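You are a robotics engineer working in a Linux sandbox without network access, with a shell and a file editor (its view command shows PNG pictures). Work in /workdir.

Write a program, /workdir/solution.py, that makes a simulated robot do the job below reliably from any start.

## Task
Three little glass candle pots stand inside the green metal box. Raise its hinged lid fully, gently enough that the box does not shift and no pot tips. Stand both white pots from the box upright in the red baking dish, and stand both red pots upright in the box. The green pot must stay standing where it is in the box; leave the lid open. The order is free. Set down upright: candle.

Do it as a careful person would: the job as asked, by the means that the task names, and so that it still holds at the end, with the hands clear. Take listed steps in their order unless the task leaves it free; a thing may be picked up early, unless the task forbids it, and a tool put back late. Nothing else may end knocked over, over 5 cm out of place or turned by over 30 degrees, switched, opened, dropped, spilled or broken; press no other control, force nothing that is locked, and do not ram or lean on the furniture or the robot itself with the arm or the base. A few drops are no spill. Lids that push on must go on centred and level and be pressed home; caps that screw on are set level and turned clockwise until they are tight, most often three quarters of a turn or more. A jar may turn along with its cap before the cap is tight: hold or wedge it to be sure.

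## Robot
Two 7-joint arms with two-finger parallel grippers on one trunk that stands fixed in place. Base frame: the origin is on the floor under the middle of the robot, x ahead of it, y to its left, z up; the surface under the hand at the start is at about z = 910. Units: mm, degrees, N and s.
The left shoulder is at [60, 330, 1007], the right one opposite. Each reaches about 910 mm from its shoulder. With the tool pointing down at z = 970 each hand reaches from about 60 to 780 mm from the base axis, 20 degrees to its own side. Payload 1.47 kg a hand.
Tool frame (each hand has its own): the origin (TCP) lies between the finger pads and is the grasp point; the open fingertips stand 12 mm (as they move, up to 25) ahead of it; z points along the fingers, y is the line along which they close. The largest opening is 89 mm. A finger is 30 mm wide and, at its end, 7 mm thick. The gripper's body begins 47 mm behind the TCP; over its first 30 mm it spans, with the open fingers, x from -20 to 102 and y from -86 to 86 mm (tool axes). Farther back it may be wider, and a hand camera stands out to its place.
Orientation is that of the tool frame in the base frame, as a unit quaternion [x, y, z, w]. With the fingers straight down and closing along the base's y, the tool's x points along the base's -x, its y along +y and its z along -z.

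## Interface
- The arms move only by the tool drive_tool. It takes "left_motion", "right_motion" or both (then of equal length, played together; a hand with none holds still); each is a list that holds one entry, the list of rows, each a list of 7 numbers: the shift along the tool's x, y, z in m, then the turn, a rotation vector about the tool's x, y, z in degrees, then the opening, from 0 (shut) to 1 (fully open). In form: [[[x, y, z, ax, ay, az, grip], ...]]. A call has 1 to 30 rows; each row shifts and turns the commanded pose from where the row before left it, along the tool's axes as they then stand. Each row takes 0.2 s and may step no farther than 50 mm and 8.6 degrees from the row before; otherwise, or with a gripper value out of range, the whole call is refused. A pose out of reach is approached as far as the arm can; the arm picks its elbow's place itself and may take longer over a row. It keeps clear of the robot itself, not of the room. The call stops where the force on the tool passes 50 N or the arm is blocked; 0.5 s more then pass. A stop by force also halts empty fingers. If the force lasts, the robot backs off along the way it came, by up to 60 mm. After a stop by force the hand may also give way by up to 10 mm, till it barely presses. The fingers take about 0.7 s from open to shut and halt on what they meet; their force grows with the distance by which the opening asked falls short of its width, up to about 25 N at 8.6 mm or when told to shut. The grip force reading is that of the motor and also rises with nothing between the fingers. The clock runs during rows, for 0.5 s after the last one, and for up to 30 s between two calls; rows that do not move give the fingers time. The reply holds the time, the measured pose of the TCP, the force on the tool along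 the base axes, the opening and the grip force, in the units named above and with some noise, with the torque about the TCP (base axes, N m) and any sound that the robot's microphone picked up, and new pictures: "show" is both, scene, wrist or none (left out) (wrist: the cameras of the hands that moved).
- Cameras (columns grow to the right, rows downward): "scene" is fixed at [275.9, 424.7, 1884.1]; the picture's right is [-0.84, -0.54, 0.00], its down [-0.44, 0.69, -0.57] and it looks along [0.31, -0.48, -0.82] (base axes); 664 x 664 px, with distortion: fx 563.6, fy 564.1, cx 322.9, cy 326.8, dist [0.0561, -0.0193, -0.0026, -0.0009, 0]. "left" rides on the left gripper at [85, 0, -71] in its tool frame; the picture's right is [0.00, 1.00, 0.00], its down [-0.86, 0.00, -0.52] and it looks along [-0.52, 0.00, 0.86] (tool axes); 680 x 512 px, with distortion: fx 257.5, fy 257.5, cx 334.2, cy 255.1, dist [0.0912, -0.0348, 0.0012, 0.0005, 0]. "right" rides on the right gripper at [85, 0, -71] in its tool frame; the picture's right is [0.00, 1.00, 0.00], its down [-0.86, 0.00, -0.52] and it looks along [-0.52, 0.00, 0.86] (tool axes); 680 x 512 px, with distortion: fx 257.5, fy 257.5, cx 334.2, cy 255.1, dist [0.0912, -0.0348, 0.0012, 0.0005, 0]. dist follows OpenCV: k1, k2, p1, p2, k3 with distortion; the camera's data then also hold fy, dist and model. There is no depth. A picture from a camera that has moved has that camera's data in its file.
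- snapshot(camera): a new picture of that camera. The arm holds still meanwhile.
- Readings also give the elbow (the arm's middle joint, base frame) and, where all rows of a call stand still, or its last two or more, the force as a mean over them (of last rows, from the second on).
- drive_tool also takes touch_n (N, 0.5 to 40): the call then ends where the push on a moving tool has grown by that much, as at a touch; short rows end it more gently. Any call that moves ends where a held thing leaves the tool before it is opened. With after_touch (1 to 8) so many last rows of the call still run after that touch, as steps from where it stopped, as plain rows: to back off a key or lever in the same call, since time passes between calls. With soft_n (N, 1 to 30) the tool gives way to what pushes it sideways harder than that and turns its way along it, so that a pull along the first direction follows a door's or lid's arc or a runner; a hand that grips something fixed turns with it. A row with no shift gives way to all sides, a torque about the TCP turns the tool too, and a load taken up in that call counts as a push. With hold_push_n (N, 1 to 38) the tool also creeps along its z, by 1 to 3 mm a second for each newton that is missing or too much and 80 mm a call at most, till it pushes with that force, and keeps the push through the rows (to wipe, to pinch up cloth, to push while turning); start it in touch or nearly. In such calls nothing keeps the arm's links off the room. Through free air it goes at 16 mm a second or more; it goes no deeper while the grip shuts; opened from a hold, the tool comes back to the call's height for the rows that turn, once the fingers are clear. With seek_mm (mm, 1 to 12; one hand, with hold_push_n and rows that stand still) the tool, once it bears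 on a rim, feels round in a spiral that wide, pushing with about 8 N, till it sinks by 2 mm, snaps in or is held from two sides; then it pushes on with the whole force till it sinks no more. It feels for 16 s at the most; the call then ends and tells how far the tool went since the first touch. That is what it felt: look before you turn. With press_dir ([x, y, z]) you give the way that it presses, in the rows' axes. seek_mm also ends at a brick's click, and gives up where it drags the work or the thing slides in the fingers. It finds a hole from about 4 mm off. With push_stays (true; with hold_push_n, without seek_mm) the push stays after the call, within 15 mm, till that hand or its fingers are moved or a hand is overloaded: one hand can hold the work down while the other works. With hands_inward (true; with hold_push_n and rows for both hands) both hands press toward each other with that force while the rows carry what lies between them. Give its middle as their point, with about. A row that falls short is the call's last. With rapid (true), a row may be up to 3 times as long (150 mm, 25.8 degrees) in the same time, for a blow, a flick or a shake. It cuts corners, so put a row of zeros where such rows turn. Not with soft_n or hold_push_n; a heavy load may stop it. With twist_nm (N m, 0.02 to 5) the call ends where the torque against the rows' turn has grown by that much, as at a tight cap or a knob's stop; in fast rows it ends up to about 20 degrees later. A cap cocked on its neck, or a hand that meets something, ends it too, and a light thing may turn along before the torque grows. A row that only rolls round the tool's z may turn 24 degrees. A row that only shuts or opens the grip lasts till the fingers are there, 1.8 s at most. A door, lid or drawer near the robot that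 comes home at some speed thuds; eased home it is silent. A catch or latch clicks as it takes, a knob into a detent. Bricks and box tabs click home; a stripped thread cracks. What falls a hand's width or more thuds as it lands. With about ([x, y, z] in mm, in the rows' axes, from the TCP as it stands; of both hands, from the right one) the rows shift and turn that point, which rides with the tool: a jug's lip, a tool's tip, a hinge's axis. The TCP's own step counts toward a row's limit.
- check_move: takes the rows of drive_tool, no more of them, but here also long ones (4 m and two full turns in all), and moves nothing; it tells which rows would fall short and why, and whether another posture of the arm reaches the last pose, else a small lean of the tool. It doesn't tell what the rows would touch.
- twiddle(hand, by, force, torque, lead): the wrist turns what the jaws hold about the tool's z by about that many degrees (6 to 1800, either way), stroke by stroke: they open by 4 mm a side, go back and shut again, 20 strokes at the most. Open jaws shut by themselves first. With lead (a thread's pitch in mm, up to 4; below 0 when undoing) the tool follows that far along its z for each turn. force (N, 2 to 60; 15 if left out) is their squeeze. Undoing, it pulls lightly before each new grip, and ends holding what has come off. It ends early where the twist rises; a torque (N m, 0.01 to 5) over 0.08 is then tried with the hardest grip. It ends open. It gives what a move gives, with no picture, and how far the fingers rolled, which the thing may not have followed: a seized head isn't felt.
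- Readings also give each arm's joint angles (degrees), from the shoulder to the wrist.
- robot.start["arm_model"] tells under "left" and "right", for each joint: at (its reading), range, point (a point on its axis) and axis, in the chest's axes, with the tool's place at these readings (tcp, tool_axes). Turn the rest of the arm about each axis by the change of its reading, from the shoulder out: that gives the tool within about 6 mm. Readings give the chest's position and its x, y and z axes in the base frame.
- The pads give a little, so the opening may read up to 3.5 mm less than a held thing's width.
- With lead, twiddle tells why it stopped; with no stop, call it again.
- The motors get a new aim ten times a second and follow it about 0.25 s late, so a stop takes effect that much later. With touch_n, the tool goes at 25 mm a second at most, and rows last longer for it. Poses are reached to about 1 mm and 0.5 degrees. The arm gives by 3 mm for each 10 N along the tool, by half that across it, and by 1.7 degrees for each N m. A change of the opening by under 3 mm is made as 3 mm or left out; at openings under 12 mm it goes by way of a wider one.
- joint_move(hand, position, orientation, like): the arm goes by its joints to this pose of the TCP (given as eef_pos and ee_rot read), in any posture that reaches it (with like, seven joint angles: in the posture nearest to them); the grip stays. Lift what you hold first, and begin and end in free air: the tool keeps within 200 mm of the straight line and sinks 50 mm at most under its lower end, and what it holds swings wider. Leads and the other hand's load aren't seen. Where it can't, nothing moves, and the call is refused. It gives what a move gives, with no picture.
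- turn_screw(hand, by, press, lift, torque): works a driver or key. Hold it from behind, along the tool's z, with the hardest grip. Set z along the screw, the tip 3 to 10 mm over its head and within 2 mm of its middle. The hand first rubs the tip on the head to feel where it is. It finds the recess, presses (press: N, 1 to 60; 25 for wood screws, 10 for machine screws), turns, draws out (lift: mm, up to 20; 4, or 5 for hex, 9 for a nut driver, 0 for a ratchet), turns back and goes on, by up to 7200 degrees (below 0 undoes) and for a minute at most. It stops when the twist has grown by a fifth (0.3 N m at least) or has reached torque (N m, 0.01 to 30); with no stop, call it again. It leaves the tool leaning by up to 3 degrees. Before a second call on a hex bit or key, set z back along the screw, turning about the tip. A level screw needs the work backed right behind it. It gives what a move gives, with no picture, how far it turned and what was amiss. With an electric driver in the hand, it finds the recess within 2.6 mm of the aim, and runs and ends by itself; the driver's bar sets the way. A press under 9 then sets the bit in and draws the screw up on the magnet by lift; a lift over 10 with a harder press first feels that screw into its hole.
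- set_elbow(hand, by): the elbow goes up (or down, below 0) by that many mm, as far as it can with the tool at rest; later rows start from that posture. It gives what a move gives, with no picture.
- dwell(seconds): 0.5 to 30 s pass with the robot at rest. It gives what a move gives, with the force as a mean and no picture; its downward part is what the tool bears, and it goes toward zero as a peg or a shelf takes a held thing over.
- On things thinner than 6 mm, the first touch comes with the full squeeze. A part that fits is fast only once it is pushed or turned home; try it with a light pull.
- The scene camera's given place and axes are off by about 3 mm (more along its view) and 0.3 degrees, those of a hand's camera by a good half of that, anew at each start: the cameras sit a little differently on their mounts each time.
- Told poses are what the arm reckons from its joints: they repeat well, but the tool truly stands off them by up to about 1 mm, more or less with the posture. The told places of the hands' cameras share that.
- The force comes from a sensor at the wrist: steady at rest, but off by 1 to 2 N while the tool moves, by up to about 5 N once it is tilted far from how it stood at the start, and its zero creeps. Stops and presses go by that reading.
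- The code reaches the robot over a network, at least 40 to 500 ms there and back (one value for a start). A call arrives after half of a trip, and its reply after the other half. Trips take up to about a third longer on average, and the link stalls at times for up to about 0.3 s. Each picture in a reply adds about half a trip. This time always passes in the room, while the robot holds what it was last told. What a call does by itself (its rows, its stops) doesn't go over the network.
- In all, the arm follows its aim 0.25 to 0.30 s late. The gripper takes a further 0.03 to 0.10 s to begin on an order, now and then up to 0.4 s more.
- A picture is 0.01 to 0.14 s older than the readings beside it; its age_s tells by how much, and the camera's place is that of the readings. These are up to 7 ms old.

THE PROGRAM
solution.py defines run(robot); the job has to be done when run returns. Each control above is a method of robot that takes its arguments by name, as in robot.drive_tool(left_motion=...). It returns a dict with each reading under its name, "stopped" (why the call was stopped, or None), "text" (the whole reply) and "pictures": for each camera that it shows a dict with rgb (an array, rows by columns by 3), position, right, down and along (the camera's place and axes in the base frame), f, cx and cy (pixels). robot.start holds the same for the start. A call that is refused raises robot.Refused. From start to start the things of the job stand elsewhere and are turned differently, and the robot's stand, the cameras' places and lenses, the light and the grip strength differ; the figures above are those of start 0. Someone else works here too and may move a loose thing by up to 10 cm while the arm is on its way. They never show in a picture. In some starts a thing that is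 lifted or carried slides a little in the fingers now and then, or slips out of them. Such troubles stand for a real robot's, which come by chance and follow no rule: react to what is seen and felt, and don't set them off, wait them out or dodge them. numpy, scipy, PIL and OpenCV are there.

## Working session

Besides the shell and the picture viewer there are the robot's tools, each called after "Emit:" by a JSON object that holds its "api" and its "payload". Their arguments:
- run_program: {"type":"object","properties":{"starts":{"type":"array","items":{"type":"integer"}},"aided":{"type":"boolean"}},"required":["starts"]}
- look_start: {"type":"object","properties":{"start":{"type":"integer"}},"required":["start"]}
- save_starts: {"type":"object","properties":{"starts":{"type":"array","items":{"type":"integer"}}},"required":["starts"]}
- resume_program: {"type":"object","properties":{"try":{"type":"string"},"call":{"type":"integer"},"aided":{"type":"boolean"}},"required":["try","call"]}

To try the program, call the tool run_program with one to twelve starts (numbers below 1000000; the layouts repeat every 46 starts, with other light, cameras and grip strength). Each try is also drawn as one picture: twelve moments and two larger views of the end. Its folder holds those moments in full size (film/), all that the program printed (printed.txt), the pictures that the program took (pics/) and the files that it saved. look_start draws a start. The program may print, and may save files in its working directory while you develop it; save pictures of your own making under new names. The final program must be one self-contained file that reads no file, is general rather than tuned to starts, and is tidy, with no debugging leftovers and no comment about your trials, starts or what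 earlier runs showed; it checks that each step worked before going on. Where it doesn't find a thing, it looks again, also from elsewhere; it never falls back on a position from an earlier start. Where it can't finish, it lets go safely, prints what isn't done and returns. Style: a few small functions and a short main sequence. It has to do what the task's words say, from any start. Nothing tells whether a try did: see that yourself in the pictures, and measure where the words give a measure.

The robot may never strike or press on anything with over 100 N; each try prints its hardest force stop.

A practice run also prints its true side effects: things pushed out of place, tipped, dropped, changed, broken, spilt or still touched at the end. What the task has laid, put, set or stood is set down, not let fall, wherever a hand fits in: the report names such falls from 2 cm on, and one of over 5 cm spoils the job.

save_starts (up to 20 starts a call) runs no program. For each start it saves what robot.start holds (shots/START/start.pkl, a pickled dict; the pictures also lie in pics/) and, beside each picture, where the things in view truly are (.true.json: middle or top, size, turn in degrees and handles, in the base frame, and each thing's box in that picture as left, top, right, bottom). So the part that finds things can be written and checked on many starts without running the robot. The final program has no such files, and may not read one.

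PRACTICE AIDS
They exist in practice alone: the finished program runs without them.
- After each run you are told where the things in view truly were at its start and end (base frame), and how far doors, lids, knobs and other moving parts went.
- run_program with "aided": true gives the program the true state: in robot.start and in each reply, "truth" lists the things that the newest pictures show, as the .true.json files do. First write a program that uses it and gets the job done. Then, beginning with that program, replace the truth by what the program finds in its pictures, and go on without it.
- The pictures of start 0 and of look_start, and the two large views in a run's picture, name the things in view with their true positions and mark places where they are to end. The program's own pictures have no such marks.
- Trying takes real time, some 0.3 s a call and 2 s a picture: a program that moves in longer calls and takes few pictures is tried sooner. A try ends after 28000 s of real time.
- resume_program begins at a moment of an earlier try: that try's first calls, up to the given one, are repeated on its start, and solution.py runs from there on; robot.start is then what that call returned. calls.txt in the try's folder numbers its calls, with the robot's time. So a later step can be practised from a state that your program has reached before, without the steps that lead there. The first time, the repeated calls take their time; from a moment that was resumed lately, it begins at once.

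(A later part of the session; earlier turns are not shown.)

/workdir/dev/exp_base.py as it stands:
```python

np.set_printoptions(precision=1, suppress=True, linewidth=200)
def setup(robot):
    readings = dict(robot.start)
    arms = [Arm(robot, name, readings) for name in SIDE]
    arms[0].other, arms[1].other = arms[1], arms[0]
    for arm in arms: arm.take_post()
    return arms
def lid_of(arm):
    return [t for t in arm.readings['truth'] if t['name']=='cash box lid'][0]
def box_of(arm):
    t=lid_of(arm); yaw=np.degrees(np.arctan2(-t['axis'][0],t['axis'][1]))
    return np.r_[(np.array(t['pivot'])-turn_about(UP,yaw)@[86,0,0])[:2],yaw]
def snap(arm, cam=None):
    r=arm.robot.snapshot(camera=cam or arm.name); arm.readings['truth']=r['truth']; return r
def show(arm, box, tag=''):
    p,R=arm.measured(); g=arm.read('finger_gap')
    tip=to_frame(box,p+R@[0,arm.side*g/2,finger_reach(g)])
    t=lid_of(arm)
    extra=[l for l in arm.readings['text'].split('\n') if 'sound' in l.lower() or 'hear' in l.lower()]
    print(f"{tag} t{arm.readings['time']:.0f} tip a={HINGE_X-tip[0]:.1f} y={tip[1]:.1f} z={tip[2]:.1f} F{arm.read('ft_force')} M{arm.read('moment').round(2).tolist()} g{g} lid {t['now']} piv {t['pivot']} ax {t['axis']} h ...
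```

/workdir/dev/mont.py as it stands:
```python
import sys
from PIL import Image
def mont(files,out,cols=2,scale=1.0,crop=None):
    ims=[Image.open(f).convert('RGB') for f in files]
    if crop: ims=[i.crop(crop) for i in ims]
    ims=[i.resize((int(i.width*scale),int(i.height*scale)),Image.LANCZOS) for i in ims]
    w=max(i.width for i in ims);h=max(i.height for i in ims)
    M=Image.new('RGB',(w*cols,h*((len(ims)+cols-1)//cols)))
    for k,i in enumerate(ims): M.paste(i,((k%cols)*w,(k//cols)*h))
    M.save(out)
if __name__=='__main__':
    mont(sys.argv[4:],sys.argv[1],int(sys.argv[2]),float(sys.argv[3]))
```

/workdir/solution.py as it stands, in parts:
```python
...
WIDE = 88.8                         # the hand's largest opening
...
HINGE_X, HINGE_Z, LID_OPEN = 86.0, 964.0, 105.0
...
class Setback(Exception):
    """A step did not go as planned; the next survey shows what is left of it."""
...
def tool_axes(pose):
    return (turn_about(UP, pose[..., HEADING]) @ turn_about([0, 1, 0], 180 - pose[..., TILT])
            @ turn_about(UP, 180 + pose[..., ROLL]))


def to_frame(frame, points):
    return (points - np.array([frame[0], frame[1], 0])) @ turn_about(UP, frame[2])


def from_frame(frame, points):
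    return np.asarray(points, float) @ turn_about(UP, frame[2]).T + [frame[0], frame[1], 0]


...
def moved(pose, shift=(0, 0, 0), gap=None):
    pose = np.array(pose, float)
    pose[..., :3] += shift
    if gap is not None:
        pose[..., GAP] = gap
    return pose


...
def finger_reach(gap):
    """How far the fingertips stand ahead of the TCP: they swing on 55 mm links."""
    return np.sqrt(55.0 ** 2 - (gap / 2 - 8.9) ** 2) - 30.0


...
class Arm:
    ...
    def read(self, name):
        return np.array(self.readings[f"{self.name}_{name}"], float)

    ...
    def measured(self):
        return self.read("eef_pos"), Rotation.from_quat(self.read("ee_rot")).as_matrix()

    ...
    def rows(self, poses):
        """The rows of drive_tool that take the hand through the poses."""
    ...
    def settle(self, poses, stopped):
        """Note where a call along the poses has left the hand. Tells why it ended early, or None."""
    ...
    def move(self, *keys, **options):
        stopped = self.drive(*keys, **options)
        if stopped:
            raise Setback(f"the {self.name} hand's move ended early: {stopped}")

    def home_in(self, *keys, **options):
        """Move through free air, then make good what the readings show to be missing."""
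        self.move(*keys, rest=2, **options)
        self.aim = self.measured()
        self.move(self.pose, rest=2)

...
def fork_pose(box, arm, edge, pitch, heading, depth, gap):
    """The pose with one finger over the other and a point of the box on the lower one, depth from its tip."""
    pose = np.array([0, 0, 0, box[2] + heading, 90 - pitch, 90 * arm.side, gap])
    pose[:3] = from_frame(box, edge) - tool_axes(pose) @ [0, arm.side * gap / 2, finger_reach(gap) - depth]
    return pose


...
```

```bash
cd /workdir; cat > dev/e11.py <<'EOF'
def run(robot):
    arms=setup(robot); snap(arms[0]); box=box_of(arms[0]); arm=arms[0] if box[1]>-30 else arms[1]
    def at(a,z,side,pitch=30,gap=WIDE): return fork_pose(box,arm,np.array([HINGE_X-a,side,z]),pitch,0,0,gap)
    arm.move(at(200,1080,10),step=25); snap(arm)
    arm.home_in(at(195,965,10),at(171,955,10),step=20); F0=arm.read('ft_force')
    for z in np.arange(958,972,1.0):
        arm.move(at(171,z,10),rest=2)
        if (arm.read('ft_force')-F0)[2]<-2.0: break
    for y in (8,6,4,2,0,-3,-6,-3,0,3,6,9):
        arm.move(at(171,z,y),rest=3); t=lid_of(arm); print('lip',y,(arm.read('ft_force')-F0).round(1),t['now'],t['pivot'])
    arm.move(at(171,955,10),at(200,965,10),at(200,1080,10),step=20)
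    box=box_of(arm); s=arm.side
    def cp(depth,gap,z=945,pitch=30):
        pose=np.array([0,0,0,box[2]-45*s,90-pitch,0,gap]); d=np.array([1,-s,0])/2**.5
        pose[:3]=from_frame(box,np.array([-81.5,s*122.5,z])+d*depth)-tool_axes(pose)@[15,0,finger_reach(gap)]
        return pose
    arm.home_in(moved(cp(-30,60),(0,0,120)),cp(-30,60),cp(18,60),step=20); F0=arm.read('ft_force'); snap(arm)
    for g in (48,44,40,36,32,28,24):
        arm.move(cp(18,g),rest=4); t=lid_of(arm); print('corner',g,arm.read('finger_gap'),arm.read('gripper_force'),(arm.read('ft_force')-F0).round(1),t['pivot'],t['axis'][:2])
    snap(arm)
    for k in range(4):
        arm.move(moved(arm.pose,(0,0,-2)),rest=3); t=lid_of(arm); print('down',arm.read('finger_gap'),arm.read('gripper_force'),(arm.read('ft_force')-F0).round(1),t['pivot'])
EOF
cat src/[123]*.py dev/exp_base.py dev/e11.py > solution.py
```

```text
(no output)
```

Emit:
{"api": "run_program", "payload": {"starts": [2], "aided": true}}

```text
start 2: the program crashed; ended at 67 s after 40 calls; force stops 0; side effects: none; picture: runs/022_start2/film.png
truly, at the start (base frame, mm): cash box lid middle [602.0, 0.0, 986.0], turned to -0.0 degrees (shut 0.0, open 105.0); dish top [542.0, -316.0, 915.0], turned 157.0 degrees; votive candle middle [787.0, 146.0, 937.0], turned -14.0 degrees; votive candle middle [588.0, 374.0, 937.0], turned -13.0 degrees; baking dish middle [542.0, -316.0, 939.0], turned 157.0 degrees; cash box middle [604.0, 0.0, 936.0], turned -90.0 degrees
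truly, at the end (base frame, mm): cash box lid middle [606.0, -5.0, 986.0], turned to -0.0 degrees (shut 0.0, open 105.0); dish top [542.0, -316.0, 915.0], turned 157.0 degrees; votive candle middle [787.0, 146.0, 937.0], turned -14.0 degrees; votive candle middle [588.0, 374.0, 937.0], turned -13.0 degrees; cash box middle [608.0, -5.0, 936.0], turned -90.0 degrees; pull-out bread board middle [634.0, 160.0, 777.0], slid to 0.0 (shut 0.0, open 300.0); utensil drawer middle [590.0, 125.0, 674.0], slid to 0.0 (shut 0.0, open 390.0); baking dish middle [542.0, -316.0, 939.0], turned 157.0 degrees
truly, parts that move: cash box lid turns from 0 (shut) to 105 (open) degrees: -0 at the start, -0 to 0.1 on the way, -0 at the end; pull-out bread board slides from 0 (shut) to 300 (open) mm: 0 at the start, 0 to 0 on the way, 0 at the end; utensil drawer slides from 0 (shut) to 390 (open) mm: 0 at the start, 0 to 0 on the way, 0 at the end
lip 8 [-2.3  2.  -3.1] 0.0 [690.0, 0.0, 964.0]
lip 6 [-1.2  2.5 -4.8] 0.1 [690.0, 0.0, 964.0]
lip 4 [-1.1  1.9 -3.4] 0.0 [691.0, 0.0, 964.0]
lip 2 [-1.8  2.2 -3.7] 0.0 [691.0, -1.0, 964.0]
lip 0 [-1.8  2.3 -3.5] 0.0 [691.0, -1.0, 964.0]
lip -3 [-0.8  2.  -3.7] 0.0 [691.0, -1.0, 964.0]
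lip -6 [-1.5  2.2 -3.5] 0.0 [692.0, -1.0, 964.0]
lip -3 [-1.8 -1.7 -1.9] -0.0 [692.0, -1.0, 964.0]
lip 0 [-1.7 -2.  -2.6] 0.0 [692.0, -1.0, 964.0]
lip 3 [-2.  -1.7 -1.6] -0.0 [692.0, -1.0, 964.0]
lip 6 [-1.4 -0.8 -1.6] -0.0 [692.0, -1.0, 964.0]
lip 9 [-1.8 -1.3 -1.6] -0.0 [692.0, -1.0, 964.0]
corner 48 47.7 0.1 [ 0.   0.  -0.3] [692.0, -1.0, 964.0] [-0.01, 1.0]
corner 44 43.5 0.0 [ 0.  -0.2 -0.1] [692.0, -1.0, 964.0] [-0.01, 1.0]
corner 40 39.7 0.0 [-0.1 -0.1 -0.3] [692.0, -1.0, 964.0] [-0.01, 1.0]
corner 36 35.8 0.4 [-0.7  0.  -0.8] [692.0, -1.0, 964.0] [-0.01, 1.0]
Traceback (most recent call last):
  File "solution.py", line 532, in run
    arm.move(cp(18,g),rest=4); t=lid_of(arm); print('corner',g,arm.read('finger_gap'),arm.read('gripper_force'),(arm.read('ft_force')-F0).round(1),t['pivot'],t['axis'][:2])
    ~~~~~~~~^^^^^^^^^^^^^^^^^
  File "solution.py", line 248, in move
    raise Setback(f"the {self.name} hand's move ended early: {stopped}")
<run_path>.Setback: the left hand's move ended early: stopped in row 3 (left hand): the held thing left the tool; the commanded pose is now the measured one
```

```bash
cd /workdir; cat > dev/e12.py <<'EOF'
def tip_pose(box, point, heading, pitch, roll, tip):
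    pose=np.array([0,0,0,box[2]+heading,90-pitch,roll,WIDE])
    pose[:3]=from_frame(box,point)-tool_axes(pose)@[tip[0],tip[1]*WIDE/2,finger_reach(WIDE)]
    return pose
def straddle(box, arm, point, pitch, rise, lead, finger=-1):
    roll=-arm.side*np.arcsin(rise/WIDE/np.cos(np.radians(pitch)))
    heading=np.arctan(np.tan(roll)*np.sin(np.radians(pitch)))-arm.side*np.arcsin(lead/np.sqrt(WIDE**2-rise**2))
    return tip_pose(box,point,np.degrees(heading),pitch,np.degrees(roll),(15,finger*arm.side))
def move_both(arms, ends, rows=1):
    paths = [np.vstack([np.linspace(arm.pose, end, rows + 1)[1:], end, end]) for arm, end in zip(arms, ends)]
    readings = arms[0].readings
    readings.update(arms[0].robot.drive_tool(**arms[0].rows(paths[0]), **arms[1].rows(paths[1])))
    if any([arm.settle(path, readings["stopped"]) for arm, path in zip(arms, paths)]):
        raise Setback(f"a move of both hands ended early: {readings['stopped']}")
def run(robot):
    arms=setup(robot); snap(arms[0]); box=box_of(arms[0]); A,B=arms; s=A.side; pitch=25
    def pt(arm,x,f): p,R=arm.measured(); return to_frame(box,p+R@[x,f*arm.side*WIDE/2,finger_reach(WIDE)])
    def press(off): return tip_pose(box,[-62,-s*(122+off),954],s*65,52,90*B.side,(-15,B.side))
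    def st(dx=0,off=0,rise=4,lead=18): return straddle(box,A,[-83.5+18+dx,s*(121.5+off),951],pitch,rise,lead)
    A.move(moved(st(-30,6),(0,0,120)),moved(st(-30,6),(0,0,10)),step=25); snap(A)
    A.home_in(st(-5,5),step=10)
    B.move(moved(press(15),(0,0,110)),step=25); B.home_in(press(15),press(5),step=15); snap(B); snap(A)
    zero=[a.read('ft_force') for a in arms]; M0=A.read('moment')
    def force(): return np.array([z-a.read('ft_force') for a,z in zip(arms,zero)])
    def log(tag):
        t=lid_of(A); f=force(); print(f"{tag} A{f[0]} M{(A.read('moment')-M0).round(2).tolist()} B{f[1]} lid {t['now']} d{box_of(A)-box} h{t['handles'][0][2]:.0f} f1{pt(A,15,-1)} f2{pt(A,15,1)} b{pt(B,-15,1)} g{A.read('finger_gap')},{B.read('finger_gap')}",A.readings.pop('heard',''))
    log('start')
    for k in range(12):
        A.move(moved(A.pose,(1,0,0)),rest=2)
        if force()[0,0]>1.2: break
    log(f'front {k}'); A.move(moved(A.pose,(-1.6,0,0)),rest=2)
    inward=np.array([[0,-s,0],[0,s,0.]])
    for k in range(12):
        f=(force()*inward).sum(1)
        if f.min()>1.2: break
        move_both(arms,[moved(a.pose,w*(1 if g<=1.2 else 0)) for a,w,g in zip(arms,inward,f)])
    log(f'touch {k}')
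    def servo(N,dz=(0,0)):
        want=inward*N; want[:,2]=dz
        move_both(arms,[moved(a.pose,np.clip(0.35*(w-f),-3,3)) for a,w,f in zip(arms,want,force())])
    for N in (5,9,13,17,20,20): servo(N,(-N/8,-N/8)); log(f'sq{N}')
    last=st()
    for rise in (8,12,15,18,21,24,27):
        new=st(rise=rise); move_both(arms,[A.pose+new-last,B.pose]); last=new; log(f'rise{rise}')
    for N in (15,10,6,3,1): servo(N,(2,0)); log(f'rel{N}')
    move_both(arms,[moved(A.pose,-1*inward[0]),moved(B.pose,-6*inward[1])]); log('off'); snap(A)
EOF
cat src/[123]*.py dev/exp_base.py dev/e12.py > solution.py
```

```text
(no output)
```

Emit:
{"api": "run_program", "payload": {"starts": [7], "aided": true}}

```text
start 7: the program ran to its end; ended at 65 s after 45 calls; force stops 0; side effects: cash box is still touched; cash box lid is still touched; picture: runs/023_start7/film.png
truly, at the start (base frame, mm): cash box lid middle [583.0, 50.0, 986.0], turned to -0.0 degrees (shut 0.0, open 105.0); dish top [407.0, -212.0, 915.0], turned 175.0 degrees; votive candle middle [747.0, 438.0, 937.0], turned -131.0 degrees; votive candle middle [391.0, 222.0, 937.0], turned -116.0 degrees; baking dish middle [407.0, -212.0, 939.0], turned 175.0 degrees; cash box middle [585.0, 50.0, 936.0], turned -90.0 degrees
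truly, at the end (base frame, mm): cash box lid middle [588.0, 54.0, 992.0], turned to 3.4 degrees (shut 0.0, open 105.0); dish top [407.0, -212.0, 915.0], turned 175.0 degrees; votive candle middle [589.0, -21.0, 941.0], turned 1.0 degrees; votive candle middle [747.0, 438.0, 937.0], turned -131.0 degrees; votive candle middle [391.0, 222.0, 937.0], turned -116.0 degrees; votive candle middle [588.0, 54.0, 941.0], turned 1.0 degrees; cash box middle [588.0, 54.0, 936.0], turned -89.0 degrees; pull-out bread board middle [534.0, 210.0, 777.0], slid to 0.0 (shut 0.0, open 300.0); baking dish middle [407.0, -212.0, 939.0], turned 175.0 degrees; utensil drawer middle [490.0, 175.0, 674.0], slid to 0.0 (shut 0.0, open 390.0); pepper shaker middle [775.0, -220.0, 948.0], turned 0.0 degrees
truly, parts that move: cash box lid turns from 0 (shut) to 105 (open) degrees: -0 at the start, -0 to 3.4 on the way, 3.4 at the end; pull-out bread board slides from 0 (shut) to 300 (open) mm: 0 at the start, 0 to 0 on the way, 0 at the end; utensil drawer slides from 0 (shut) to 390 (open) mm: 0 at the start, 0 to 0 on the way, 0 at the end
4.5 125.2 950.6] f2[-80.5  37.9 954.3] b[ -60.3 -126.   953.8] g89.2,89.2 
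sq20 A[ -0.4 -18.3  -3.1] M[0.01, -0.03, 0.09] B[ 0.3 18.5 -3. ] lid -0.0 d[3.  3.1 0.6] h970 f1[-64.5 125.4 950.7] f2[-80.3  38.1 954.2] b[ -59.7 -125.7  954. ] g89.2,89.2 
rise8 A[  0.6 -17.   -2.5] M[0.12, -0.13, 0.28] B[ 0.  17.8 -2.6] lid -0.0 d[3.  3.1 0.6] h970 f1[-64.8 125.3 949.4] f2[-80.7  38.3 956.8] b[ -59.4 -125.7  954. ] g89.2,89.2 
rise12 A[  0.9 -16.9  -1.3] M[0.12, -0.1, 0.28] B[-0.2 17.8 -2.7] lid -0.0 d[3.  3.1 0.6] h970 f1[-65.2 125.2 948.6] f2[-81.   38.6 960.1] b[ -59.3 -125.6  953.9] g89.2,89.2 
rise15 A[  1.5 -17.3  -0.1] M[0.11, -0.09, 0.25] B[-1.3 16.9 -2.2] lid -0.0 d[3.  3.1 0.6] h970 f1[-65.2 125.3 948.3] f2[-80.9  39.1 962.6] b[ -59.2 -125.2  953.8] g89.2,89.2 
rise18 A[ -0.5 -15.6   3.3] M[0.5, -0.13, 0.23] B[-1.1 16.  -2.1] lid 0.2 d[3.  4.1 0.6] h971 f1[-65.4 125.8 947.2] f2[-81.1  40.  963.8] b[ -59.3 -124.8  953.7] g89.2,89.2 
rise21 A[  0.  -16.3   4.4] M[0.51, -0.08, 0.29] B[-0.9 16.1 -2. ] lid 1.0 d[3.  4.1 0.6] h973 f1[-65.3 125.8 947. ] f2[-81.4  40.8 966.6] b[ -59.4 -124.7  953.7] g89.2,89.2 
rise24 A[  0.2 -17.6   3.5] M[0.34, -0.07, 0.27] B[-1.1 16.2 -2.2] lid 2.2 d[3.  4.1 0.6] h977 f1[-65.2 126.4 946.7] f2[-80.7  42.  969.7] b[ -59.4 -124.7  953.7] g89.2,89.2 
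rise27 A[ -1.6 -17.5   3.6] M[0.29, -0.06, 0.21] B[-1.1 16.2 -2. ] lid 3.4 d[3.  4.1 0.6] h981 f1[-65.1 126.4 946.6] f2[-81.   43.1 973. ] b[ -59.4 -124.7  953.7] g89.2,89.2 
rel15 A[  1.  -16.6   2.4] M[0.33, -0.04, 0.35] B[-1.9 14.8 -0.2] lid 3.3 d[3.  4.1 0.6] h981 f1[-65.2 126.4 946.7] f2[-81.   43.1 972.9] b[ -59.7 -124.5  953.7] g89.2,89.2 
rel10 A[ -0.5 -13.2   3. ] M[0.29, 0.0, 0.28] B[ 0.4 13.1 -0.4] lid 3.4 d[3.  4.1 0.6] h981 f1[-65.2 126.4 946.7] f2[-81.3  43.2 973.1] b[ -59.8 -124.4  953.6] g89.2,89.2 
rel6 A[  0.4 -10.8   3.3] M[0.26, 0.0, 0.29] B[-1.4  9.3  0.7] lid 3.4 d[3.  4.1 0.6] h981 f1[-65.2 126.6 946.6] f2[-81.6  43.5 973.2] b[ -60.8 -124.   953.9] g88.8,89.2 
rel3 A[ 0.4 -6.9  1.8] M[0.18, -0.1, -0.03] B[-0.7  6.2 -0.7] lid 3.3 d[3.  4.1 0.6] h980 f1[-65.  127.  946.7] f2[-82.2  44.  973.3] b[ -60.8 -123.9  953.9] g88.8,89.2 
rel1 A[ 0.4 -5.5  3.3] M[0.17, -0.02, 0.11] B[-1.5  2.   0.3] lid 3.2 d[3.  4.1 0.6] h980 f1[-65.1 126.9 946.8] f2[-82.5  44.  973.4] b[ -61.  -124.   954.3] g88.8,88.8 
off A[ 2.3 -3.1  2.5] M[0.12, 0.01, -0.01] B[-2.1 -3.3 -2.4] lid 3.4 d[3.  4.1 0.6] h981 f1[-65.3 126.3 947.3] f2[-83.4  43.6 974.1] b[ -62.  -127.   955.6] g88.8,88.8
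```

```bash
cd /workdir; head -9 runs/023_start7/printed.txt; ls runs/023_start7/film runs/023_start7/pics | head -40; python dev/mont.py pics/m.png 2 1.0 $(ls runs/023_start7/pics/*.png | tail -3) $(ls runs/023_start7/film/*.png | tail -1)
```

```text
start A[0. 0. 0.] M[0.0, 0.0, 0.0] B[0. 0. 0.] lid -0.0 d[1. 1. 0.] h970 f1[-70.5 125.9 950.9] f2[-88.4  39.  954.8] b[ -62.5 -127.5  953.2] g88.8,88.8 
front 6 A[ 2.1 -0.5  0.6] M[0.01, -0.06, -0.09] B[-0.5  0.  -0.3] lid -0.0 d[1. 1. 0.] h971 f1[-63.9 125.2 951.1] f2[-82.1  38.3 955.1] b[ -62.4 -127.4  953.5] g88.8,88.8 
touch 2 A[-0.3 -1.5  0. ] M[0.01, -0.01, 0.05] B[-0.6  1.7 -0.2] lid -0.0 d[1. 2. 0.] h970 f1[-65.3 124.6 950.8] f2[-83.2  37.7 954.7] b[ -62.1 -126.9  954. ] g88.8,88.8 
sq5 A[ 0.5 -3.4 -0.1] M[0.0, -0.03, 0.13] B[ 0.2  3.1 -0.9] lid -0.0 d[1. 2. 0.] h970 f1[-65.1 124.9 950.7] f2[-82.6  38.  954.7] b[ -61.9 -126.6  953.9] g88.8,89.2 
sq9 A[ 0.2 -6.  -1.5] M[0.02, -0.06, 0.14] B[ 1.   7.1 -1.9] lid -0.0 d[2. 3. 0.] h970 f1[-64.6 125.2 950.7] f2[-81.7  38.1 954.5] b[ -61.4 -126.1  953.8] g88.8,89.2 
sq13 A[-1.1 -9.5 -0.8] M[-0.03, -0.03, 0.17] B[ 1.7  9.5 -3.1] lid -0.0 d[2. 3. 0.] h970 f1[-64.5 125.2 950.6] f2[-81.1  38.1 954.6] b[ -60.8 -126.1  953.9] g88.8,89.2 
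sq17 A[  1.  -14.5  -4.1] M[0.03, -0.05, 0.2] B[ 1.8 13.1 -3.8] lid -0.0 d[2.  2.1 0.6] h970 f1[-64.4 125.2 950.6] f2[-80.8  38.  954.3] b[ -60.4 -125.9  953.9] g89.2,89.2 
sq20 A[  0.2 -17.3  -2.5] M[0.0, -0.11, 0.07] B[ 0.4 15.3 -2.1] lid -0.0 d[2.  2.1 0.6] h970 f1[-64.5 125.2 950.6] f2[-80.5  37.9 954.3] b[ -60.3 -126.   953.8] g89.2,89.2 
sq20 A[ -0.4 -18.3  -3.1] M[0.01, -0.03, 0.09] B[ 0.3 18.5 -3. ] lid -0.0 d[3.  3.1 0.6] h970 f1[-64.5 125.4 950.7] f2[-80.3  38.1 954.2] b[ -59.7 -125.7  954. ] g89.2,89.2 
runs/023_start7/film:
00_0s.png
01_8s.png
02_13s.png
03_20s.png
04_27s.png
05_32s.png
06_38s.png
07_44s.png
08_51s.png
09_57s.png
10_63s.png
11_65s.png

runs/023_start7/pics:
000_left.json
000_left.png
000_right.json
000_right.png
000_scene.json
000_scene.png
006_left.json
006_left.png
009_left.json
009_left.png
018_right.json
018_right.png
019_left.json
019_left.png
055_left.json
055_left.png
```

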